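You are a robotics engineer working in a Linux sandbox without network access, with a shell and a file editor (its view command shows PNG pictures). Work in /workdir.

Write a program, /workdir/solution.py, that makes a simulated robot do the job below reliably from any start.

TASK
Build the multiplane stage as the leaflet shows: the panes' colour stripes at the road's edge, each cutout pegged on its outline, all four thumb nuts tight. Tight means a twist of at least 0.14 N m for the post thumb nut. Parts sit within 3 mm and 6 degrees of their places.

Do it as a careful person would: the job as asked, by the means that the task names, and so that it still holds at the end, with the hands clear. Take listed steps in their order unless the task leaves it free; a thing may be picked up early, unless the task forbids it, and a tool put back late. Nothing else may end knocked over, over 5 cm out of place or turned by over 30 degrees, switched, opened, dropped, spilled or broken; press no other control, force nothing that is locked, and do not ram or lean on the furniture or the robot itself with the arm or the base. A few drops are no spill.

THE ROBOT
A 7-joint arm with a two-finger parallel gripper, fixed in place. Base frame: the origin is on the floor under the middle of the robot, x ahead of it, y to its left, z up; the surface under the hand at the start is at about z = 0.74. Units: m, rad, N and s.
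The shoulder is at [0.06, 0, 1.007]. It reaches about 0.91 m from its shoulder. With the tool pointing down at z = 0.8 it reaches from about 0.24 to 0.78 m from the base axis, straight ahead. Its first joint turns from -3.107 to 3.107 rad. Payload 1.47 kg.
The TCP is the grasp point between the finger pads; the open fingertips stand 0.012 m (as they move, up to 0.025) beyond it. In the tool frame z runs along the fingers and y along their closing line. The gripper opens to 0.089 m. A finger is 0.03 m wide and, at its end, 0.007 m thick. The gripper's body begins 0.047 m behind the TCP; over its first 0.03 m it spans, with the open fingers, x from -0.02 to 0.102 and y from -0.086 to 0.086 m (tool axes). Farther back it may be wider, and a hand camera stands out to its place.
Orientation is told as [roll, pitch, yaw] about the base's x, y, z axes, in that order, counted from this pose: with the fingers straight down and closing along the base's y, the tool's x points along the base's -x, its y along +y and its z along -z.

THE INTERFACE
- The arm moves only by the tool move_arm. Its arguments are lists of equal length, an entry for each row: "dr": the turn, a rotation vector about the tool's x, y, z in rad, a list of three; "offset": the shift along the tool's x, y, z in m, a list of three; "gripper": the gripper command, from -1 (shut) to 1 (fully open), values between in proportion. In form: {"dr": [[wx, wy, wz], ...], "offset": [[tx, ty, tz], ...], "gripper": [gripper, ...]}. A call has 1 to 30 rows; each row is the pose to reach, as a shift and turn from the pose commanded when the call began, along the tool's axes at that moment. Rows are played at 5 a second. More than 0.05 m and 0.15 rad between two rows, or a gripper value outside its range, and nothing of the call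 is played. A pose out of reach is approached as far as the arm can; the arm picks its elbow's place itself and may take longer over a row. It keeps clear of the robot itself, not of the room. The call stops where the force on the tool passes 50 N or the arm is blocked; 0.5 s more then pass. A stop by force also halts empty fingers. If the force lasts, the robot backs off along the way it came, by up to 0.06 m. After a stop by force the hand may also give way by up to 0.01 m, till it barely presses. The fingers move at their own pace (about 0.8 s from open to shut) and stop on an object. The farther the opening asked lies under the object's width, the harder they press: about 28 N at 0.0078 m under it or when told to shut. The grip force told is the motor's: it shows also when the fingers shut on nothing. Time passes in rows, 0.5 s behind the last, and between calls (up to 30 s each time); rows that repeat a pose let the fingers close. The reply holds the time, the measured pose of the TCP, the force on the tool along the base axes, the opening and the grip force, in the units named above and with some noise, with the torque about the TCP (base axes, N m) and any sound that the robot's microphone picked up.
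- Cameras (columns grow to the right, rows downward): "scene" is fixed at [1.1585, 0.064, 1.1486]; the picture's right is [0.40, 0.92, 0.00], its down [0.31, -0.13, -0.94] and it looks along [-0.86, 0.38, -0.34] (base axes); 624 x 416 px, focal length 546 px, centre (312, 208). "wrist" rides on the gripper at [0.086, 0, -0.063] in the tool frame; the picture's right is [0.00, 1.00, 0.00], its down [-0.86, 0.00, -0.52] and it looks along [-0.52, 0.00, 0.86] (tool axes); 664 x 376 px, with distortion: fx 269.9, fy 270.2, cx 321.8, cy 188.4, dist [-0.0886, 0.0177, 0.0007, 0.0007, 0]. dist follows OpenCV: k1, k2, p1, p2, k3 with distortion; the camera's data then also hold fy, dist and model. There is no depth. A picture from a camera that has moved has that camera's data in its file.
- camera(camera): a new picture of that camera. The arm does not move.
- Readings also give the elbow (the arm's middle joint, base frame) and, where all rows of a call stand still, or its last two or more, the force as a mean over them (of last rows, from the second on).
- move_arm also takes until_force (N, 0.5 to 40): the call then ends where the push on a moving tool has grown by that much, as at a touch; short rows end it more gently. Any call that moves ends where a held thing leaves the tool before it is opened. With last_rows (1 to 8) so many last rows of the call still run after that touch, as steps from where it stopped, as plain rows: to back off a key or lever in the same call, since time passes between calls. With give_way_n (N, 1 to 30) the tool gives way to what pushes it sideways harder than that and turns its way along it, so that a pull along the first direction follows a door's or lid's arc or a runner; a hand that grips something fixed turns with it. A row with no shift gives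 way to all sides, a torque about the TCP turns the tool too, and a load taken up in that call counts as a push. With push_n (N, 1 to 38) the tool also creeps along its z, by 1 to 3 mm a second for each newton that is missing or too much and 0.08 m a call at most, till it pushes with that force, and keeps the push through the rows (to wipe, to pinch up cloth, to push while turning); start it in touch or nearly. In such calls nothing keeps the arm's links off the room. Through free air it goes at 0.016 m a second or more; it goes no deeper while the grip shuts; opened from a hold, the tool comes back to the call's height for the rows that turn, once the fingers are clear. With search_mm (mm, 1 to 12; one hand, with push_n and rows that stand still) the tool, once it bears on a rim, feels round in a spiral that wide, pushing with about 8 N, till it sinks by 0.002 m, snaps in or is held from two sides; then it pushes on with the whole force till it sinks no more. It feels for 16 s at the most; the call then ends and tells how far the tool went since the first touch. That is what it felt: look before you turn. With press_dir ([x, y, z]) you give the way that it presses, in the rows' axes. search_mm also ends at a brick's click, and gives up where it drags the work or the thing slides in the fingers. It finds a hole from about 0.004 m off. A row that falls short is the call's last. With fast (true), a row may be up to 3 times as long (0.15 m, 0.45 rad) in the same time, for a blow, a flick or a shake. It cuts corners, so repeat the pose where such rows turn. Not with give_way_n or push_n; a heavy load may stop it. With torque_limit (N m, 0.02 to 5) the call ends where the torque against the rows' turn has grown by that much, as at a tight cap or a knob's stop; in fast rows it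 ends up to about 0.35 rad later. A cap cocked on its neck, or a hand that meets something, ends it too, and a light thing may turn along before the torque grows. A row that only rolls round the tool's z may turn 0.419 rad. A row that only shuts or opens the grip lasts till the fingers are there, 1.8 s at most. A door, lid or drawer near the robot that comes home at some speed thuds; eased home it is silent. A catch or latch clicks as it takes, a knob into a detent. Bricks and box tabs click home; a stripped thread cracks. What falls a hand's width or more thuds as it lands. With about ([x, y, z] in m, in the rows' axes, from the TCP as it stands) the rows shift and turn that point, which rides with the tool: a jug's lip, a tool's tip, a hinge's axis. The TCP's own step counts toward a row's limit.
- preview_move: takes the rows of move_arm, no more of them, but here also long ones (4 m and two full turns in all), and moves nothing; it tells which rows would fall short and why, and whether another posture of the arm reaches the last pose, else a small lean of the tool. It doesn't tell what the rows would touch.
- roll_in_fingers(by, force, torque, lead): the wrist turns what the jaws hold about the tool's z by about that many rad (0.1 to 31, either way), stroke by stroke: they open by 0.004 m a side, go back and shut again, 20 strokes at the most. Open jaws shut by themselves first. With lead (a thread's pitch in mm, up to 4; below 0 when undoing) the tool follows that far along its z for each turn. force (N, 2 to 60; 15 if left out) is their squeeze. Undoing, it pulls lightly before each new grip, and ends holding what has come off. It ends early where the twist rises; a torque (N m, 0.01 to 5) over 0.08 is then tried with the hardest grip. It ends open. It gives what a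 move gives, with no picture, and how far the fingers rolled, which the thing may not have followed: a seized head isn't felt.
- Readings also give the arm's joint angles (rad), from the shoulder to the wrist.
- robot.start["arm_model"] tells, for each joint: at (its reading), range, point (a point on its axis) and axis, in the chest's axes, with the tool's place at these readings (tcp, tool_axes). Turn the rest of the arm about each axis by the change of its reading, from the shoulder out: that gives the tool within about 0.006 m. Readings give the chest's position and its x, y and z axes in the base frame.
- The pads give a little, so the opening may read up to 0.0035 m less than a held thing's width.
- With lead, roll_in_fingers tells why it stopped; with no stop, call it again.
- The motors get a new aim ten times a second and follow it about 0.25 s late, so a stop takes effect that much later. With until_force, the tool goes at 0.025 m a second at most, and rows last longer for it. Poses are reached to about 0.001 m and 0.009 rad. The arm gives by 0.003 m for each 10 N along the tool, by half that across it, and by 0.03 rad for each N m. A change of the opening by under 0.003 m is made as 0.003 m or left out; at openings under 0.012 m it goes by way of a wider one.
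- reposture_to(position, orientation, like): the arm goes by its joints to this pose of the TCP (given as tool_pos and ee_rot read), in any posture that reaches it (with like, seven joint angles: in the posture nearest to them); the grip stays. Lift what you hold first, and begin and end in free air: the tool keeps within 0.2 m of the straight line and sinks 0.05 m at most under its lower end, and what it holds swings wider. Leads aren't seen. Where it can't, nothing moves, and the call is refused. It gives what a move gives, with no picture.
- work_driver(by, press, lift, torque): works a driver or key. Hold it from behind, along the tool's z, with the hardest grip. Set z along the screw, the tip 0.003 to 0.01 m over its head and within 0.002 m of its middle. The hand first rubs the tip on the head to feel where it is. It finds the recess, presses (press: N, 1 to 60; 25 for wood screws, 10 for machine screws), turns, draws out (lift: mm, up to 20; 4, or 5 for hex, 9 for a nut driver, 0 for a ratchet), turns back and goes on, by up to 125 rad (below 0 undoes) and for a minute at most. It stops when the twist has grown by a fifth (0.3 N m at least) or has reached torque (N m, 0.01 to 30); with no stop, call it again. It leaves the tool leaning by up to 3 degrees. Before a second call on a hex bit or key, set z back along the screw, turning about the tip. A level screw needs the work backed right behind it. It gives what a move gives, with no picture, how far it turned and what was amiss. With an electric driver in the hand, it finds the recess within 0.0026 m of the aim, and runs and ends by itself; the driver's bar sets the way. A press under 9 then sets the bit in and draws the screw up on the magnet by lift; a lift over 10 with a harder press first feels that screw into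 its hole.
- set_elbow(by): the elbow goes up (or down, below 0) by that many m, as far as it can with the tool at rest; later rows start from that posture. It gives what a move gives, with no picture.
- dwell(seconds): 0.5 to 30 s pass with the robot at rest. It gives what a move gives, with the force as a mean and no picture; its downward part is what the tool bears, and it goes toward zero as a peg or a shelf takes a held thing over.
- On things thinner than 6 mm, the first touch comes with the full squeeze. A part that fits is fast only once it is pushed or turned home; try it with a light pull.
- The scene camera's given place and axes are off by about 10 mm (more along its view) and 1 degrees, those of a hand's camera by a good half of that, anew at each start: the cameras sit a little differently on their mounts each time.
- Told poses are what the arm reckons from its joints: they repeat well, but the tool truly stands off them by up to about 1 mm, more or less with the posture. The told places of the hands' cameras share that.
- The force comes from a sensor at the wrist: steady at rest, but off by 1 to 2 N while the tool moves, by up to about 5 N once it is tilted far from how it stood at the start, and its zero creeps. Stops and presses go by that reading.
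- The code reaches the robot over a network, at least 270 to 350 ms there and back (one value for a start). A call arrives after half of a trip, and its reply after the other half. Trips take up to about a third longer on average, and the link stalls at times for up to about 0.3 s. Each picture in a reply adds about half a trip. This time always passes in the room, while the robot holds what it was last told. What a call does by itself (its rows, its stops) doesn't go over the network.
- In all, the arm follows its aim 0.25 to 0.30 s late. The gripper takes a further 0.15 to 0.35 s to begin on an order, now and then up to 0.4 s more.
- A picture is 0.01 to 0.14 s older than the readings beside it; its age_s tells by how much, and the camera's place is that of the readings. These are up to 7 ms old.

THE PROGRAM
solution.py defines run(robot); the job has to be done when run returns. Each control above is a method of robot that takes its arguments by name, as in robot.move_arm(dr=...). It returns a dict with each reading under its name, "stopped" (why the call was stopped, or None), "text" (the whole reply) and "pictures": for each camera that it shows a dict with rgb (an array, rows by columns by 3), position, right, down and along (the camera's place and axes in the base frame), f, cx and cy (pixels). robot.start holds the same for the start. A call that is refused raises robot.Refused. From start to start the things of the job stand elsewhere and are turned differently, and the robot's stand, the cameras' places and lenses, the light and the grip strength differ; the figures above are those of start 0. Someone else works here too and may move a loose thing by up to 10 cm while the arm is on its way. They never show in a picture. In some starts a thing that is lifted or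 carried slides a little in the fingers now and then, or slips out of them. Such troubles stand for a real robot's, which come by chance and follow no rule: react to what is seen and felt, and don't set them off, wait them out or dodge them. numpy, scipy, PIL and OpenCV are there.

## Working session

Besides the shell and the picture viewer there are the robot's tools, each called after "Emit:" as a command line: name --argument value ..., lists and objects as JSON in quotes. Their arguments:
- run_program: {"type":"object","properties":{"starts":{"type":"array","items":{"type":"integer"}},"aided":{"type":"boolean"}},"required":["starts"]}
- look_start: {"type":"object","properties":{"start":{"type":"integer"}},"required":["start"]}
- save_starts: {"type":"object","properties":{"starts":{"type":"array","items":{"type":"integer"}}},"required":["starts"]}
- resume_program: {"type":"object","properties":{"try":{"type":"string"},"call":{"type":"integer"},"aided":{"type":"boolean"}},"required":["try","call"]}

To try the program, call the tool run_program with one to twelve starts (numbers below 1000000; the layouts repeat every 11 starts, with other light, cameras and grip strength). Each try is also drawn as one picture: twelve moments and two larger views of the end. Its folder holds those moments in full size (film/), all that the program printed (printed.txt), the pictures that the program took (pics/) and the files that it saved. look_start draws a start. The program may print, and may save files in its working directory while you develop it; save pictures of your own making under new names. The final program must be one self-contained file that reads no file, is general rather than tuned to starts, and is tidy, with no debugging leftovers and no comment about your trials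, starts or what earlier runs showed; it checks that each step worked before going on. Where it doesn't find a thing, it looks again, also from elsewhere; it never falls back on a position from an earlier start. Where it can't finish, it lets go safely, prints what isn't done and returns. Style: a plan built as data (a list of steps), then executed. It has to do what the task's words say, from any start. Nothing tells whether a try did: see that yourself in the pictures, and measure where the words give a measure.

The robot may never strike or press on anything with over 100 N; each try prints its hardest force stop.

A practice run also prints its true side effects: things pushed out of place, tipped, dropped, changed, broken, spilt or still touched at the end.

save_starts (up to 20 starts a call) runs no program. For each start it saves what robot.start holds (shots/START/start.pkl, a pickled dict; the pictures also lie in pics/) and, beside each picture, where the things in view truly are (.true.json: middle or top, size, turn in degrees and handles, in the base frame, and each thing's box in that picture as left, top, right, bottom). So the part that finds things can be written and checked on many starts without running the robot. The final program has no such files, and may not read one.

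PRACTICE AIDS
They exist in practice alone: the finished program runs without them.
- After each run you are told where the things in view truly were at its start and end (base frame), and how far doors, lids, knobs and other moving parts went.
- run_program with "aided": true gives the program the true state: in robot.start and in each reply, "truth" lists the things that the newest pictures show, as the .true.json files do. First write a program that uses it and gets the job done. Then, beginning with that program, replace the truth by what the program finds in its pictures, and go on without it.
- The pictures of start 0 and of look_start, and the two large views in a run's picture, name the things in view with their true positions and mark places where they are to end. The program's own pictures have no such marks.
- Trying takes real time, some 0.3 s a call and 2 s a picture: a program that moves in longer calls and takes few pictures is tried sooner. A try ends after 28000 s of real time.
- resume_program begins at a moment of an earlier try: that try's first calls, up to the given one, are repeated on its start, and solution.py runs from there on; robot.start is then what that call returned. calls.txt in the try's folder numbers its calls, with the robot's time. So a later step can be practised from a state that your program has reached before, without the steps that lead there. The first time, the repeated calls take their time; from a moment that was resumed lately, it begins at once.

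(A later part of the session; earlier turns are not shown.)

```bash
cd /workdir; for r in runs/022_start{101,92,93,94,95,96,97,98}; do echo ${r: -3} $(awk '/INSERT thumb nut\(74,-48\)/{on=1} on' $r/log.txt | grep -E "shut|tightened|FINISH" | tr -d '[]' | awk '/FINISH/{printf "FIN "} $3=="shut"{printf "s%s/%s ", $8, ($17<5?"POP":"")} $3=="tightened"{printf "T%s(q%s)%s ", $4,$6, ($21=="None"?"":$22)}' | sed 's,/ , ,g'); done; tail -14 runs/022_start95/log.txt | cut -c1-170; grep -E "tightened|shut q7" runs/022_start94/log.txt | tail -22 | cut -c1-170 | grep -B1 tightened
```

```text
101 s0.4 s-0.2 s0.5 s-0.2 s0.3 s-0.3 s0.2 T3.0(q1.63) s0.3 T2.3(q1.71)at s-0.3 T0.2(q1.07)at
t92 s3.6/POP s0.7 T2.7(q-0.471)shut s0.1 T3.0(q1.33) s-0.5 T3.0(q0.19) s2.8/POP s3.6/POP s0.0 T2.2(q0.297)too s3.4/POP FIN s0.4 s-0.1 s0.6 s0.2 s-0.3 s0.0 T0.0(q-1.4)at
t93 s0.2 s-0.1 s0.0 s0.3 s0.1 s0.5 s0.2 s0.6 T3.0(q0.798) s0.2 T2.3(q-0.81)at s0.1 T0.0(q-1.89)at
t94 s0.1 s0.4 s-0.0 s-0.3 s-0.0 s-0.1 s0.4 s0.4 T3.0(q0.84) s-0.6 T2.5(q-0.442)at s-0.2 T0.2(q-1.82)at
t95 s0.3 s0.4 s0.5 s-0.1 s0.3 s-0.7 s-0.2 s0.4 T3.0(q1.75) s0.2 T1.5(q2.69)at s2.4/POP s2.7/POP s3.2/POP FIN s-0.9 T0.4(q-1.42)at
t96 s-0.3 s-0.3 s0.6 s0.5 s-0.3 s-0.2 s-0.2 s0.2 T3.0(q1.59) s0.1 T1.4(q2.22)at s-0.3 T2.1(q2.96)at s0.1 T1.4(q2.29)at s-0.1 T0.0(q0.78)at
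t97 s0.0 s-0.1 s0.0 s0.3 s0.1 s0.1 s-0.3 s-0.1 T3.0(q0.857) s1.8/POP s0.5 T2.5(q-0.757)shut s-0.8 T0.2(q-1.9)at
t98 s-0.3 s-0.1 s-0.3 s0.4 s0.5 s0.0 s0.5 s0.5 T3.0(q0.799) s-0.5 T2.4(q-0.401)at s-0.1 T0.3(q-1.81)at
2277 p211    shut q7 0.775 [-0.0 0.8 2.7] F [0.9 0.4 0.9] M [-1.0 6.0 0.0] 0 22.6 None
2284 p211    shut q7 0.768 [-0.2 1.5 3.2] F [-0.1 1.6 1.6] M [0.0 -2.0 0.0] 0 22.6 None
2286 p211 TROUBLE the thumb nut doesn't get tight
2310 p218 relocate [np.float64(0.64), np.float64(0.64), np.float64(0.26), np.float64(0.29)] [0.5 0.3 -0.0 0.0 -0.0 -6.8]
2310 p218 found thumb nut 0.64 <74.2 -47.9 93.7 y-15.9 t2.2>
2342 p220 straightened [1.726, 0.658, -1.012, 1.59, 0.86, 1.211, 1.574] [0.812, 0.4, 0.19, 1.593, 0.183, 1.042, 1.965] None
2343 p221 INSPECT thumb nut 0.592 0.74 0 <73.9 -47.9 93.6 y0.8 t1.3>
2343 p221 missing []
2343 p221 FINISH thumb nut(74,-48)
2349 p222 stage 0.655 59.4 [-0.2 0.1 0.0 0.0 -0.0 -0.6]
2351 p222 SCREW -0.374 -5.01 180
2360 p222    shut q7 -1.79 [-1.1 0.3 -0.9] F [0.4 -1.1 -0.1] M [-15.0 9.0 -4.0] 20.7 27.9 None
2372 p222    tightened 0.4 q7 -1.42 [-1.1 0.4 -0.6] F [0.4 0.0 -0.1] M [-1.0 8.0 0.0] 31.5 0 the twist at the wrist rose to the torque asked for
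2373 p223 seated? thumb nut 0.674 0.742 [0.1 0.0 0.0 0.1 -0.1 0.5]
1591 p153    shut q7 -0.805 [-0.4 -1.0 0.3] F [-1.8 -1.7 0.1] M [1.0 2.0 3.0] 20.3 27.6 None
1599 p153    tightened 3.0 q7 2.03 [-0.4 -1.2 -0.4] F [0.4 -0.5 -0.3] M [8.0 4.0 1.0] 30.8 0.1 None
1608 p153    shut q7 -0.799 [-0.9 -0.6 -0.3] F [-1.8 -2.0 0.1] M [2.0 1.0 3.0] 19.9 27.8 None
1624 p153    tightened 2.1 q7 0.449 [-0.5 -1.1 -0.9] F [0.0 0.0 -0.5] M [-1.0 -2.0 1.0] 30.8 0.2 the twist at the wrist rose to the torque asked for
--
1766 p158    shut q7 -1.95 [-0.1 -0.2 0.4] F [0.6 0.4 -0.2] M [9.0 1.0 1.0] 20.6 28.1 None
1774 p158    tightened 3.0 q7 0.84 [-0.2 -0.4 -0.1] F [0.4 0.1 -0.2] M [-2.0 3.0 1.0] 31.5 0 None
1783 p158    shut q7 -2.03 [-0.6 -0.5 -0.6] F [0.4 -0.2 0.0] M [3.0 2.0 1.0] 20.6 28.5 None
1799 p158    tightened 2.5 q7 -0.442 [-0.2 -0.4 -1.3] F [0.4 -0.2 -0.4] M [3.0 3.0 1.0] 31.5 0.1 the twist at the wrist rose to the torque asked for
1806 p158    shut q7 -2.1 [-0.1 -0.5 -0.2] F [0.1 -3.5 0.6] M [2.0 0.0 -5.0] 20.6 28.2 None
1818 p158    tightened 0.2 q7 -1.82 [-0.1 -0.6 -0.3] F [0.4 0.0 -0.4] M [0.0 3.0 0.0] 31.5 0 the twist at the wrist rose to the torque asked for
```

```bash
cd /workdir; ls; ls dev dev/src 2>/dev/null; wc -l dev/src/* src/* 2>/dev/null; ls runs | tail -20
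```

```text
dev
pics
runs
shots
solution.py
src
start0
tmp
dev:
ba.py
build.py
cal0.py
cal1.py
cal2.py
cal3.py
cam.py
common.py
data.py
devlog.py
dropdata.py
e2.py
e3.py
e_tmp.py
ed.py
exlib.py
lg.sh
mock.py
pv.py
s_.py
sheet.py
shp.py
t_a.py
t_bark.py
t_base.py
t_cant.py
t_drop.py
t_fing.py
t_hold.py
t_hold2.py
t_iso.py
t_lev.py
t_mos.py
t_mount.py
t_mount2.py
t_ng.py
t_nut.py
t_nut9.py
t_pal.py
t_plan.py
t_re.py
t_show.py
t_side.py
t_sun.py
t_sur.py
t_table.py
t_top.py
t_tree.py
t_turn.py
t_turn2.py
t_turn3.py
t_ud.py
t_zoom.py
up.py
wa.py
x1.py
x2.py
x3.py
x4.py
x5.py
x6.py
x7.py
   301 src/10_core.py
   269 src/20_shapes.py
    37 src/22_plan.py
   108 src/25_search.py
   137 src/27_judge.py
   264 src/30_arm.py
   153 src/40_world.py
   260 src/50_grips.py
   282 src/60_scout.py
   428 src/70_build.py
  2239 total
021_start84
021_start85
021_start86
021_start87
022_start101
022_start102
022_start89
022_start92
022_start93
022_start94
022_start95
022_start96
022_start97
022_start98
022_start99
026_start101
026_start102
026_start300
026_start302
026_start94
```

```bash
cd /workdir; cat src/10_core.py src/20_shapes.py
```

```text
import copy
import itertools
import re
from collections import Counter, deque, namedtuple
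from contextlib import suppress
from functools import cache, cached_property

import cv2
import numpy as np
from scipy import ndimage
from scipy.spatial import ConvexHull, cKDTree
from scipy.spatial.transform import Rotation

MM = 0.001
DEG = np.pi / 180
UP = np.array([0.0, 0.0, 1.0])


# ---------------------------------------------------------------- poses (4 x 4)

def pose(xyz=(0, 0, 0), turn=(0, 0, 0)):
    """A pose from a place and a rotation vector or matrix."""
    T = np.eye(4)
    turn = np.asarray(turn, float)
    T[:3, :3] = turn if turn.ndim == 2 else cv2.Rodrigues(turn)[0]
    T[:3, 3] = xyz
    return T


def flat(x, y, z, yaw=0.0):
    return pose((x, y, z), (0, 0, yaw))


def inv(T):
    return pose(-T[:3, :3].T @ T[:3, 3], T[:3, :3].T)


def apply(T, points):
    return np.asarray(points) @ T[:3, :3].T + T[:3, 3]


def rotvec(R):
    return Rotation.from_matrix(R[:3, :3]).as_rotvec()


def nudged(T, shift=(0, 0, 0), turn=(0, 0, 0)):
    """T shifted, and turned about its own origin, along the outer axes."""
    return pose(T[:3, 3] + shift, pose(turn=turn)[:3, :3] @ T[:3, :3])


def raised(T, by):
    return nudged(T, (0, 0, by))


def difference(A, B):
    """The shift and turn that nudge B onto A."""
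    return np.r_[A[:3, 3] - B[:3, 3], rotvec(A[:3, :3] @ B[:3, :3].T)]


def wrap(angle):
    return (angle + np.pi) % (2 * np.pi) - np.pi


def yaw_of(T):
    return np.arctan2(T[1, 0] - T[0, 1], T[0, 0] + T[1, 1])


def tilt_of(T):
    return np.arccos(np.clip(T[2, 2], -1, 1))


def unit(v):
    v = np.asarray(v, float)
    return v / np.maximum(np.linalg.norm(v, axis=-1, keepdims=True), 1e-12)


# ---------------------------------------------------------------- pictures

class View:
    """A picture with its camera. `eye` is the camera's true pose in its told pose."""

    def __init__(self, picture, eye=None):
        self.image = np.asarray(picture["rgb"], np.float32)
        axes = np.array([picture["right"], picture["down"], picture["along"]], float).T
        self.told = pose(picture["position"], Rotation.from_matrix(axes).as_matrix())
        self.eye = np.eye(4) if eye is None else eye
        self.focal = np.array([picture["f"], picture.get("fy", picture["f"])], float)
        self.centre = np.array([picture["cx"], picture["cy"]], float) - 0.5
        self.lens = np.array(picture.get("dist", np.zeros(5)), float)
        self.clear_to = np.full(self.image.shape[:2], np.inf, np.float32)

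    @property
    def pose(self):
        return self.told @ self.eye

    @property
    def place(self):
        return self.pose[:3, 3]

    def project(self, points):
        """Pixels of points in the base frame; far off the picture for those behind it."""
        q = apply(inv(self.pose), points)
        depth = np.maximum(q[..., 2], 1e-4)
        x, y = np.clip(q[..., 0] / depth, -3, 3), np.clip(q[..., 1] / depth, -3, 3)
        k1, k2, p1, p2, k3 = self.lens
        r2 = x * x + y * y
        scale = 1 + r2 * (k1 + r2 * (k2 + r2 * k3))
        bent = np.stack([x * scale + 2 * p1 * x * y + p2 * (r2 + 2 * x * x),
                         y * scale + p1 * (r2 + 2 * y * y) + 2 * p2 * x * y], -1)
        return np.where((r2 < 4)[..., None], bent * self.focal + self.centre, -999.0)

    def rays(self, pixels):
        pixels = np.asarray(pixels, float)
        K = np.array([[self.focal[0], 0, self.centre[0]], [0, self.focal[1], self.centre[1]], [0, 0, 1]])
        xy = cv2.undistortPointsIter(pixels.reshape(-1, 1, 2), K, self.lens, None, None, (3, 20, 1e-6))
        rays = np.c_[xy.reshape(-1, 2), np.ones(len(xy))] @ self.pose[:3, :3].T
        return unit(rays).reshape(pixels.shape[:-1] + (3,))

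    def on_level(self, pixels, z):
        rays = self.rays(pixels)
        return self.place + rays * ((z - self.place[2]) / np.minimum(rays[..., 2], -1e-3))[..., None]

    @cached_property
    def ray_grid(self):
        rows, columns = self.clear_to.shape
        return self.rays(np.stack(np.meshgrid(np.arange(0.5, columns, 2), np.arange(0.5, rows, 2)), -1))

    def hidden_by(self, T, boxes):
        """A copy that doesn't see behind the boxes, which are given by their low and high corners in T."""
        inverse = 1 / (self.ray_grid @ T[:3, :3] + 1e-9).astype(np.float32).transpose(2, 0, 1)
        nearest = np.full(inverse.shape[1:], np.inf, np.float32)
        for corners in (boxes - apply(inv(T), self.place)).astype(np.float32):
            a, b = corners[:, :, None, None] * inverse
            enter, leave = np.minimum(a, b).max(0), np.maximum(a, b).min(0)
            nearest = np.where((enter < leave) & (enter > 0), np.minimum(nearest, enter), nearest)
        view = copy.copy(self)
        view.clear_to = np.minimum(self.clear_to, cv2.resize(nearest, self.clear_to.shape[::-1], interpolation=cv2.INTER_NEAREST))
        return view

    def shows(self, points, pixels=None, margin=3):
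        pixels = self.project(points) if pixels is None else pixels
        rows, columns = self.clear_to.shape
        u, v = np.rint(pixels[..., 0]).astype(int), np.rint(pixels[..., 1]).astype(int)
        inside = (u >= margin) & (u < columns - margin) & (v >= margin) & (v < rows - margin)
        distance = np.linalg.norm(points - self.place, axis=-1)
        return inside & (distance < self.clear_to[np.clip(v, 0, rows - 1), np.clip(u, 0, columns - 1)] + 2 * MM)

    def sample(self, pixels, image=None, how=cv2.INTER_LINEAR):
        pixels = pixels.astype(np.float32)
        return cv2.remap(self.image if image is None else image, pixels[..., 0], pixels[..., 1],
                         how, borderMode=cv2.BORDER_REPLICATE)


# ---------------------------------------------------------------- edge models and their fit

STEP, CONTOUR, BRIGHT_LINE, DARK_INSIDE, BRIGHT_INSIDE = range(5)


def circle(x, y, radius, start=0.0, end=360.0, count=32):
    angles = np.linspace(start, end, count, endpoint=end - start < 360) * DEG
    return np.c_[x + radius * np.cos(angles), y + radius * np.sin(angles)]


def rectangle(x, y, length, width):
    return np.array([(-1, -1), (1, -1), (1, 1), (-1, 1)]) * (length / 2, width / 2) + (x, y)


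def walk(corners, spacing, closed=True):
    """Evenly spaced points along a polygon, and its direction at each."""
    corners = np.asarray(corners, float)
    corners = np.vstack([corners, corners[:1]]) if closed else corners
    sides = np.diff(corners, axis=0)
    ends = np.r_[0, np.cumsum(np.linalg.norm(sides, axis=1))]
    count = max(2, round(ends[-1] / spacing))
    s = (np.arange(count) + 0.5) * ends[-1] / count
    index = np.searchsorted(ends, s) - 1
    along = unit(sides)[index]
    return corners[index] + along * (s - ends[index])[:, None], along


class Edges:
    """Points on a thing's edges. Polygons are given anticlockwise, in mm."""

    def __init__(self):
        self.point, self.along = np.zeros((0, 3)), np.zeros((0, 3))
        self.faces, self.kind, self.weight = np.zeros((0, 2, 3)), np.zeros(0, int), np.zeros(0)

    def add(self, point, along, face_a, face_b, kind, weight):
        count = len(point)
        faces = np.stack([np.broadcast_to(f, (count, 3)) for f in (face_a, face_b)], 1)
        self.point = np.vstack([self.point, point * MM])
        self.along = np.vstack([self.along, np.broadcast_to(along, (count, 3))])
        self.faces = np.vstack([self.faces, faces])
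        self.kind = np.r_[self.kind, np.full(count, kind)]
        self.weight = np.r_[self.weight, np.full(count, weight)]
        return self

    def marking(self, corners, z, kind=STEP, closed=True, spacing=2.0, weight=1.0, face=UP):
        """Something printed on, or cut into, a level face."""
        xy, along = walk(corners, spacing, closed)
        return self.add(np.c_[xy, np.full(len(xy), z)], np.c_[along, np.zeros(len(xy))], face, face, kind, weight)

    def uprights(self, xy, heights, face_a, face_b, kind, weight):
        """The corners of a prism or, as CONTOUR, the lines along which a round one may stand out."""
        for z in heights:
            self.add(np.c_[xy, np.full(len(xy), z)], UP, face_a, face_b, kind, weight)
        return self

    def prism(self, corners, foot, top, spacing=2.0, foot_weight=0.3):
        xy, along = walk(corners, spacing)
        along = np.c_[along, np.zeros(len(xy))]
        outward = np.cross(along, UP)
        self.add(np.c_[xy, np.full(len(xy), top)], along, UP, outward, STEP, 1.0)
        return self.add(np.c_[xy, np.full(len(xy), foot)], along, -UP, outward, STEP, foot_weight)

    def seen(self, T, view):
        """Which points a view shows, their pixels, and the picture's direction across the edge."""
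        points = apply(T, self.point)
        sight = unit(apply(inv(T), view.place) - self.point)
        pixels = view.project(points)
        facing = np.einsum("nij,nj->ni", self.faces, sight).max(1)
        facing = np.where(self.kind == CONTOUR, np.abs(facing) < 0.2, facing > 0.25)
        index = np.flatnonzero(facing & (np.abs((self.along * sight).sum(1)) < 0.87) & view.shows(points, pixels))
        ahead = view.project(points[index] + 0.3 * MM * self.along[index] @ T[:3, :3].T)
        along = unit(ahead - pixels[index])
        return index, pixels[index], np.c_[-along[:, 1], along[:, 0]]


def feel_edges(view, pixels, outward, kind, reach):
    """For each point, the shift in pixels to its likeliest edge, and that edge's contrast."""
    steps = np.arange(-2 * reach - 5, 2 * reach + 6) * 0.5
    along = outward[:, ::-1] * (1, -1)
    line = pixels[:, None] + steps[None, :, None] * outward[:, None]
    profile = sum(view.sample(line + side * along[:, None], how=cv2.INTER_CUBIC) for side in (-1, 0, 1)) / 3
    profile = ndimage.gaussian_filter1d(profile, 0.8, axis=1)
    slope = profile[:, 4:-2] - profile[:, 2:-4]
    ridge = profile[:, 3:-3] - np.maximum(profile[:, 6:], profile[:, :-6])
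    bump = profile[:, 3:-3] - (profile[:, 6:] + profile[:, :-6]) / 2
    kind = kind[:, None]
    response = np.select(
        [kind == BRIGHT_LINE, kind == DARK_INSIDE, kind == BRIGHT_INSIDE],
        [bump.mean(2) * (ridge.mean(2) > -0.3 * bump.mean(2)), slope.mean(2), -slope.mean(2)],
        np.sqrt((slope ** 2).mean(2)))
    response = np.maximum(response, 0)
    steps = steps[4:-4]
    left, middle, right = response[:, :-2], response[:, 1:-1], response[:, 2:]
    merit = np.sqrt(middle) * (middle >= left) * (middle > right) * np.exp(-0.7 * (steps / reach) ** 2)
    rows, best = np.arange(len(merit)), merit.argmax(1)
    a, b, c = left[rows, best], middle[rows, best], right[rows, best]
    shift = steps[best] + 0.25 * np.clip((a - c) / np.minimum(a - 2 * b + c, -1e-6), -1, 1)
    return shift, b * (merit[rows, best] > 0)


class Fit:
    """A fitted pose: `score` is the share of the edges in view that lie on edges of the pictures."""

    def __init__(self, T, score, count, spread):
        self.T, self.score, self.count, self.spread = T, score, count, spread


def fit_edges(edges, T, views, sigma, reaches=(6, 4, 3, 2, 2), prior=None, axes=np.eye(3), eye_sigma=None):
    """Moves the pose T till the edges lie on those of the views. `sigma` tells how far, along and
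    about the axes, it may well be from the prior. Each of several views may be a little off its
    told place. With eye_sigma the camera's mount is fitted too."""
    prior, count = T if prior is None else prior, len(views)
    slack = np.zeros((count, 3))
    stiffness = np.diag(1 / np.r_[sigma, eye_sigma or [1e-6] * 6, [0.5 * MM if count > 1 else 1e-6] * (3 * count)] ** 2)
    stiffness[:6, :6] = np.kron(np.eye(2), axes) @ stiffness[:6, :6] @ np.kron(np.eye(2), axes.T)
    for reach in reaches:
        rows, shifts, trusts, weights = [], [], [], []
        for k, view in enumerate(views):
            seeming = nudged(T, slack[k])
            index, pixels, outward = edges.seen(seeming, view)
            if len(index) < 3:
                continue
            shift, contrast = feel_edges(view, pixels, outward, edges.kind[index], reach)
            points = apply(seeming, edges.point[index])
            push = ((view.project(points[:, None] + 1e-5 * np.eye(3)) - pixels[:, None]) @ outward[..., None])[..., 0] / 1e-5
            row = np.zeros((len(index), len(stiffness)))
            row[:, :3] = row[:, 12 + 3 * k:15 + 3 * k] = push
            row[:, 3:6] = np.cross(points - seeming[:3, 3], push)
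            if eye_sigma:
                row[:, 6:12] = -np.c_[push, np.cross(points - view.place, push)] @ np.kron(np.eye(2), view.pose[:3, :3])
            rows.append(row)
            shifts.append(shift)
            trusts.append(contrast ** 2 / (contrast ** 2 + 5.0 ** 2))
            weights.append(edges.weight[index])
        if not rows:
            return Fit(T, 0.0, 0, np.asarray(sigma, float))
        J, shift, trust, weight = (np.concatenate(a) for a in (rows, shifts, trusts, weights))
        offset = np.r_[difference(T, prior), difference(views[0].eye, np.eye(4)) * bool(eye_sigma), slack.ravel()]
        step = np.zeros(len(offset))
        for width in np.array([1.0, 0.6, 0.4, 0.3]) * reach:
            w = weight * trust / (1 + ((shift - J @ step) / width) ** 2) ** 2 / reach ** 2
            information = J.T @ (J * w[:, None]) + stiffness
            step = np.linalg.solve(information, J.T @ (w * shift) - stiffness @ offset)
        T, slack = nudged(T, step[:3], step[3:6]), slack + step[12:].reshape(-1, 3)
        if eye_sigma:
            views[0].eye[:] = views[0].eye @ pose(step[6:9], step[9:12])
    agreement = trust * np.exp(-0.5 * ((shift - J @ step) / 0.6) ** 2)
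    return Fit(T, weight @ agreement / weight.sum(), weight.sum(), np.sqrt(np.diag(np.linalg.inv(information)))[:6])


# ---------------------------------------------------------------- the kit (mm)
# A part's frame lies in the middle of its upper face; the stage's y points from the road to the sky.

TABLE_Z = 0.740
MAT_THICKNESS, PLATE_THICKNESS, PANE_THICKNESS = 9.0, 10.0, 3.0
MAT_Z = TABLE_Z + MAT_THICKNESS * MM
POST_X, POST_Y, POST_HEIGHT = 74.0, 48.0, 88.0
CUTOUT_THICKNESS, PEG_LENGTH = 8.0, 6.0
GRIP_X, GRIP_WIDTH, GRIP_LENGTH, GRIP_HEIGHT = 97.0, 12.0, 34.0, 13.0
NUT_RADIUS, NUT_HEIGHT, BOSS_RADIUS = 10.15, 13.0, 6.4


def inside(corners, spacing, margin=0.0):
    """A grid of points within a polygon, at least `margin` from its rim."""
    corners = np.asarray(corners, np.float32)
    axes = [np.arange(-(size // spacing) / 2, (size // spacing) / 2 + 0.1) * spacing + middle for size, middle
            in zip(np.ptp(corners, axis=0) - 2 * margin, (corners.min(0) + corners.max(0)) / 2)]
    return np.array([(x, y) for x in axes[0] for y in axes[1]
                     if cv2.pointPolygonTest(corners, (float(x), float(y)), True) >= margin - 1e-3])


def scattered(corners, count):
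    """So many points, spread over a polygon and clear of its rim."""
    area = cv2.contourArea(np.asarray(corners, np.float32))
    points = inside(corners, np.sqrt(area / count) / 3, margin=min(2.5, np.ptp(corners, axis=0).min() / 2.2))
    chosen = [points[0]]
    while len(chosen) < count:
        chosen.append(points[np.linalg.norm(points[:, None] - chosen, axis=2).min(1).argmax()])
    return np.array(chosen)


def at_height(xy, z):
    return np.c_[xy, np.full(len(xy), z)] * MM


def shell(corners, foot, top, spacing=4.0):
    """Points over the surface of a prism."""
    rim = walk(corners, spacing)[0]
    levels = np.linspace(foot, top, int((top - foot) // (2 * spacing)) + 2)
    return np.vstack([at_height(inside(corners, spacing), z) for z in ([top, foot] if top - foot > 5 else [top])]
                     + [at_height(rim, z) for z in levels])


def patch(colour, corners, z, count, face=UP):
    """Spots of a colour on a level face, as (colour, point, normal)."""
    return [(colour, point, face) for point in at_height(scattered(corners, count), z)]


def coat(colour, corners, foot, top, spacing):
    """Spots of a colour on the sides and the underside of a prism."""
    xy, along = walk(corners, spacing)
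    outward = np.cross(np.c_[along, np.zeros(len(xy))], UP)
    return list(zip(itertools.repeat(colour), at_height(xy, (foot + top) / 2), outward)) + patch(colour, corners, foot, 14, -UP)


def slanted(tilts, azimuths=range(0, 360, 30)):
    """The directions of a part that point down when it is tilted so far towards these of its sides."""
    return [np.array([np.sin(t * DEG) * np.cos(a * DEG), np.sin(t * DEG) * np.sin(a * DEG), -np.cos(t * DEG)])
            for t in tilts for a in azimuths]


def priced(cost, downs):
    return [(cost, down) for down in downs]


def turned_over(thickness):
    return pose((0, 0, -thickness * MM), (0, np.pi, 0))


# A mark stands out from the points beside it, or else from all round it, for eyes within a cone about its normal.
Mark = namedtuple("Mark", "point normal cone beside", defaults=[None])
Handle = namedtuple("Handle", "point axis width cost")


class Grasp:
    """Fingers closing along `angle` on a width, about a point, with the tips `depth` under the top."""

    def __init__(self, x, y, z, angle, width, depth, cost=0.0):
        self.point, self.angle = np.array([x, y, z]) * MM, angle * DEG
        self.width, self.depth, self.cost = width * MM, depth * MM, cost

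    def handle(self, z):
        return Handle(self.point + z * MM * UP, np.array([np.cos(self.angle), np.sin(self.angle), 0]), self.width, self.cost / 3)


class Shape:
    """A kind of part: its edges, its body, its coloured spots, and its grasps from above. `folds`
    tells at how many yaws it looks the same, and `boxes` hold what can't be seen through.

    For a part that has fallen: it may lie with any of `downs` pointing down, of which `face_up`
    leave its face on top. Its `marks` tell a pose from its look-alike `twins`. Held by one of its
    `handles`, it can be turned and let go with one of the `rests` down, each at a cost."""

    def __init__(self, name, kind, height, edges, body, spots, grasps, folds=1):
        self.name, self.kind, self.height = name, kind, height * MM
        self.edges, self.body, self.grasps, self.folds = edges, body, grasps, folds
        self.spot_colours, self.spots, self.spot_normals = map(np.array, zip(*spots))
        self.radius = np.linalg.norm(body[:, :2], axis=1).max()
        self.hides_pegs = kind == "cutout" and folds > 1
        self.bounds = self.boxes = np.array([[body.min(0), body.max(0)]])
        self.hull = body[ConvexHull(body).vertices]
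        self.face_up = self.downs = [-UP]
        self.marks, self.twins, self.handles, self.rests = [], [], [], []

    def middle(self, T):
        return apply(T, self.bounds[0].mean(0))

    def holds_within(self, points, depth):
        """Which of the points, in the shape's frame, lie so deep inside its outline."""
        sides = ConvexHull(self.hull[:, :2]).equations
        return (np.abs(points[:, 2] + self.height / 2) < self.height / 2 - depth) & ((points[:, :2] @ sides[:, :2].T + sides[:, 2]).max(1) < -depth)

    def upper_spots(self, T):
        """The places and colours of the spots that look up at this pose."""
        upper = self.spot_normals @ T[2, :3] > 0.5
        return apply(T, self.spots[upper]), self.spot_colours[upper]

    def lying(self, down):
        """The pose in which the shape rests on the plane z = 0 with this of its directions down."""
        T = pose(turn=unit(np.cross(down, -UP) + (0, 1e-9, 0)) * np.arccos(np.clip(-down[2], -1, 1)))
        return raised(T, -apply(T, self.hull)[:, 2].min())


def base_shape():
    x = np.linspace(-63, 63, 43)
    edges = Edges().marking(np.c_[x, -13.85 + 4.1 * np.sin((x + 15.1) * 2 * np.pi / 101.4)], 0, closed=False)
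    edges.marking([(-63, -25.4), (63, -25.4)], 0, closed=False, spacing=3)
    edges.marking([(65.1, -23), (65.1, 58.2), (-65.1, 58.2), (-65.1, -23)], 0, closed=False, spacing=3)
    for middle in np.arange(-2, 3) * 26.1 - 0.55:
        edges.marking([(middle - 6, -47.3), (middle + 6, -47.3)], 0, BRIGHT_LINE, closed=False)
        for side in (-1, 1):
            end = middle + side * 7.3
            edges.marking([(end, -47.3 - side * 0.3), (end, -47.3 + side * 0.3)], 0, BRIGHT_INSIDE, closed=False)
    plate = rectangle(0, 0, 169.6, 119.6)
    edges.marking(plate, 0, spacing=4, weight=0.4)
    posts = [shell(circle(sx * POST_X, sy * POST_Y, 3, count=8), 0, POST_HEIGHT, 3) for sx in (-1, 1) for sy in (-1, 1)]
    spots = (patch("sky", rectangle(0, 28, 124, 54), 0, 16) + patch("hill", rectangle(0, -21, 124, 6), 0, 6)
             + patch("road", rectangle(0, -36, 124, 14), 0, 6) + patch("mat", rectangle(0, -74, 170, 12), 0, 6))
    return Shape("base", "base", PLATE_THICKNESS, edges, np.vstack(posts + [shell(plate, -PLATE_THICKNESS, 0)]), spots, [])


def riser_shape(name, colour, height):
    bar, holes = rectangle(0, 0, 18, 118), [(0, -POST_Y), (0, POST_Y)]
    edges, signs = Edges().prism(bar, -height, 0, spacing=3), np.c_[np.sign(bar), np.zeros(4)]
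    edges.uprights(bar, np.arange(-height + 1.5, 0, 3), signs * (1, 0, 0), signs * (0, 1, 0), STEP, 0.5)
    spots = patch(colour, rectangle(0, 0, 16, 84), 0, 14) + coat(colour, bar, -height, 0, 6)
    for hole in holes:
        edges.marking(circle(*hole, 3.8), 0, DARK_INSIDE, spacing=1.2)
        edges.marking(circle(*hole, 3.8)[::-1], -height, DARK_INSIDE, spacing=1.2, face=-UP)
        spots += patch("hole", circle(*hole, 3), 0, 2)
    grasps = [Grasp(0, y, 0, 0, 18, 13, abs(y) / 15) for y in (0, -12, 12, -24, 24, -36, 36, -48, 48)]
    shape = Shape(name, "riser", height, edges, shell(bar, -height, 0), spots, grasps, folds=2)
    shape.downs = [-UP] + slanted([90], [0, 90]) + slanted([25], [0, 90]) + slanted([65], [0])
    shape.marks = [Mark(point, face, 0.45) for z, face in ((-0.5, UP), (0.5 - height, -UP)) for point in at_height(holes, z)]
    middle = flat(0, 0, -height / 2 * MM)
    shape.twins = [middle @ pose(turn=(0, turn * DEG, 0)) @ inv(middle) for turn in (90, -90)]
    shape.handles = [Handle(np.array([0, y, -height / 2]) * MM, axis, width * MM, 0.0) for y in (0, -20, 20, -36, 36, -48, 48)
                     for axis, width in ((np.array([1.0, 0, 0]), 18), (UP, height))]
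    shape.rests = priced(0, [UP, -UP]) + priced(5, slanted([90], [90, 270]))
    return shape


def cutout_shape(name, colour, outline, pegs, grasps, sides, face=None, prints=(), folds=1):
    """`sides` are the directions of the sides on which it can stand, `face` holds its spots if it isn't all of its colour."""
    outline, pegs, height = np.asarray(outline, float), np.asarray(pegs, float), CUTOUT_THICKNESS + PEG_LENGTH
    edges = Edges().prism(outline, -CUTOUT_THICKNESS, 0, spacing=1.5, foot_weight=0.7)
    for corners, closed in prints:
        edges.marking(corners, 0, closed=closed, spacing=1.5)
    body = np.vstack([shell(outline, -CUTOUT_THICKNESS, 0, 3), at_height(pegs, -height), at_height(pegs, 3 - height)])
    spots = (face or patch(colour, outline, 0, 20)) + coat(colour, outline, -CUTOUT_THICKNESS, 0, 3)
    shape = Shape(name, "cutout", height, edges, body, spots,
                  [Grasp(x, y, 0, angle, width, 6, cost) for x, y, angle, width, cost in grasps], folds)
    shape.outline, shape.pegs = outline, pegs
    tipped = [slanted([np.arctan2(PEG_LENGTH, (side * (outline[:, 1] - pegs[0, 1])).max()) / DEG], [90 * side])[0] for side in (-1, 1)]
    shape.face_up = [-UP] + tipped
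    shape.downs = shape.face_up + [UP] + slanted([90], sides) + slanted([50, 130], [0] if folds > 1 else range(0, 360, 90))
    shape.marks = ([Mark(point, -UP, 0.0) for point in at_height(pegs, PEG_LENGTH / 2 - height)]
                   + [Mark(np.r_[np.mean(corners, axis=0), 0] * MM, UP, 0.6) for corners, closed in prints if closed])
    shape.twins = [turned_over(CUTOUT_THICKNESS)]
    shape.handles = [grasp.handle(-5.3) for grasp in shape.grasps]
    if shape.hides_pegs:
        shape.twins = [T @ flat(0, 0, 0, yaw * DEG) for T in shape.twins + [np.eye(4)] for yaw in range(0, 180, 15)]
        sides = range(0, 360, 15)
    else:
        rim, along = walk(outline, 12)
        shape.handles += [Handle(point, UP, CUTOUT_THICKNESS * MM, 1.0)
                          for point in at_height(rim + 4 * along[:, ::-1] * (-1, 1), -CUTOUT_THICKNESS / 2)]
    shape.rests = (priced(0, tipped) + priced(0.3, [-UP]) + priced(0.5, slanted([20])) + priced(1.2, slanted([40]))
                   + priced(2, slanted([55])) + priced(3, slanted([65]))
                   + sum((priced(cost, slanted([tilt], sides)) for cost, tilt in ((5, 78), (6, 90), (6.6, 98))), []))
    return shape


def pane_shape(name, colour, outlines):
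    edges, body, spots = Edges(), [shell(rectangle(0, 0, 208, 120), -PANE_THICKNESS, 0)], []
    for side in (-1, 1):
        grip = rectangle(side * GRIP_X, 0, GRIP_WIDTH, GRIP_LENGTH)
        edges.prism(grip, 0, GRIP_HEIGHT, spacing=2.5, foot_weight=0.5)
        body.append(shell(grip, 0, GRIP_HEIGHT))
        spots += patch(colour, grip, GRIP_HEIGHT, 8)
    stripe = rectangle(0, -56, 52, 3.6)
    edges.marking(stripe, 0, spacing=2.5)
    for shape, place in outlines:
        edges.marking(shape.outline + place, 0, BRIGHT_LINE, spacing=2.5)
    grasps = [Grasp(side * GRIP_X, 0, GRIP_HEIGHT, 0, GRIP_WIDTH, 11.5) for side in (-1, 1)]
    shape = Shape(name, "pane", PANE_THICKNESS, edges, np.vstack(body), spots + patch(colour, stripe, 0, 5), grasps)
    shape.boxes = np.array([[grip.min(0), grip.max(0)] for grip in body[1:]])
    return shape


def nut_shape():
    """A knurled wheel with a boss under it."""
    rim, boss, outward = circle(0, 0, NUT_RADIUS), circle(0, 0, BOSS_RADIUS, count=18), np.c_[circle(0, 0, 1, count=18), np.zeros(18)]
    edges = Edges().prism(circle(0, 0, 9.9), -10.4, -0.2, spacing=2, foot_weight=0.4)
    edges.marking(circle(0, 0, 3.1), 0, DARK_INSIDE, spacing=0.8)
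    edges.marking(circle(0, 0, 3.1)[::-1], -NUT_HEIGHT, DARK_INSIDE, spacing=0.8, face=-UP)
    edges.uprights(9.9 * outward[:, :2], (-2, -5, -8), outward, outward, CONTOUR, 0.8)
    edges.add(np.c_[boss, np.full(18, -NUT_HEIGHT)], np.cross(UP, outward), *[unit(outward - 0.7 * UP)] * 2, STEP, 0.8)
    spots = patch("brass", rim, 0, 12) + patch("hole", circle(0, 0, 2), 0, 2) + coat("brass", rim, -10, 0, 2)
    grasps = [Grasp(0, 0, 0, angle, 2 * NUT_RADIUS, 7) for angle in range(0, 180, 15)]
    body = np.vstack([shell(rim, -10, 0, 3), shell(boss, -NUT_HEIGHT, -10, 3)])
    shape = Shape("thumb nut", "nut", NUT_HEIGHT, edges, body, spots, grasps, folds=0)
    shape.downs = [-UP] + slanted([90], [90])
    shape.marks = [Mark((BOSS_RADIUS * out - 11.5 * UP) * MM, unit(out - UP), 0.9, np.array([2.2 * out + 1.5 * UP, -1.8 * out - 1.5 * UP]) * MM)
                   for out in outward]
    shape.twins = [turned_over(10), turned_over(NUT_HEIGHT)]
    shape.handles = [grasp.handle(-5) for grasp in grasps]
    shape.rests = priced(0, [-UP]) + sum((priced(cost, slanted([tilt], range(0, 360, 15)))
                                          for cost, tilt in ((1, 12), (2.5, 24), (6, 90), (6.2, 98), (6.8, 106))), [])
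    return shape


def kit():
    disc, crown = circle(0, 0, 16), circle(0, 7, 17)
    tree = np.vstack([circle(0, 7, 17, -76.4, 256.4), [(-4, -24), (4, -24)]])
    cloud = np.vstack([circle(14, -3.5, 10, -90, 105, 14), circle(0, 0.9, 12.6, 34, 146, 10),
                       circle(-14, -3.5, 10, 75, 270, 14)])
    house = [(-18, -23), (18, -23), (18, 5.7), (0, 23), (-18, 5.7)]
    house_prints = [(rectangle(side * 10.1, -2.3, 7.5, 7.7), True) for side in (-1, 1)] + [
        ([(3.8, -22), (3.8, -9.6), (-3.8, -9.6), (-3.8, -22)], False), ([(-16, 5.7), (16, 5.7)], False)]
    ramp = [(-23, -14), (23, -14), (23, 14), (13.1, 14), (-23, -8.9)]
    cat = [(-16.6, -24), (15.4, -24), (17.5, 4.5), (1.5, 24), (-17.5, 24)]
    shapes = [
        base_shape(), nut_shape(),
        riser_shape("tall riser", "wood", 30), riser_shape("medium riser", "brown", 24),
        riser_shape("low riser", "black", 18),
        cutout_shape("sun", "yellow", disc, [(-8, 0), (8, 0)], [(0, 0, angle, 32, 0) for angle in range(0, 180, 15)], [90], folds=2),
        cutout_shape("cloud", "white", cloud, [(-11, -3.5), (11, -3.5)], [(0, 0, 90, 27, 0), (0, -3.5, 0, 48, 1)], [-90, 62, 118]),
        cutout_shape("tree", "green", tree, [(-9, 7), (9, 7)],
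                     [(0, 7, angle, 34, abs(angle) / 40) for angle in (0, -15, 15, -28, 28)] + [(0, 0, 90, 48, 1)],
                     [-26, -90, -154, 90], patch("green", crown, 0, 15) + patch("brown", rectangle(0, -17, 8, 14), 0, 5),
                     [(circle(0, 7, 17, 259, 281, 3), False)]),
        cutout_shape("house", "red", house, [(-10, -6.5), (10, -6.5)], [(0, -6.5, 0, 36, 0), (0, 0, 90, 46, 1)],
                     [-90, 0, 46, 134, 180], patch("red", rectangle(0, -8.6, 36, 28.7), 0, 20), house_prints),
        cutout_shape("ramp", "orange", ramp, [(-11.7, -7), (11.7, -7)], [(15, 0, 90, 28, 0), (0, -11, 0, 46, 0.5)], [-90, 0, 122]),
        cutout_shape("cat", "cream", cat, [(-9.5, -10.5), (9, -10.5)], [(-3, 0, 90, 48, 0), (0.2, -3, 1, 34.6, 0.3)], [-90, -4, 39, 90, 181])]
    shapes = {shape.name: shape for shape in shapes}
    for colour, outlines in OUTLINES.items():
        name = f"{colour} pane"
        shapes[name] = pane_shape(name, colour, [(shapes[cutout], place) for cutout, place in outlines.items()])
    return shapes


OUTLINES = {"blue": {"sun": (36.0, 32.4), "cloud": (-29.7, 31.0)},
            "green": {"tree": (40.0, -0.4), "house": (-38.0, 3.7)},
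            "purple": {"ramp": (31.0, -35.2), "cat": (-15.3, -18.2)}}
SHAPES = kit()
```

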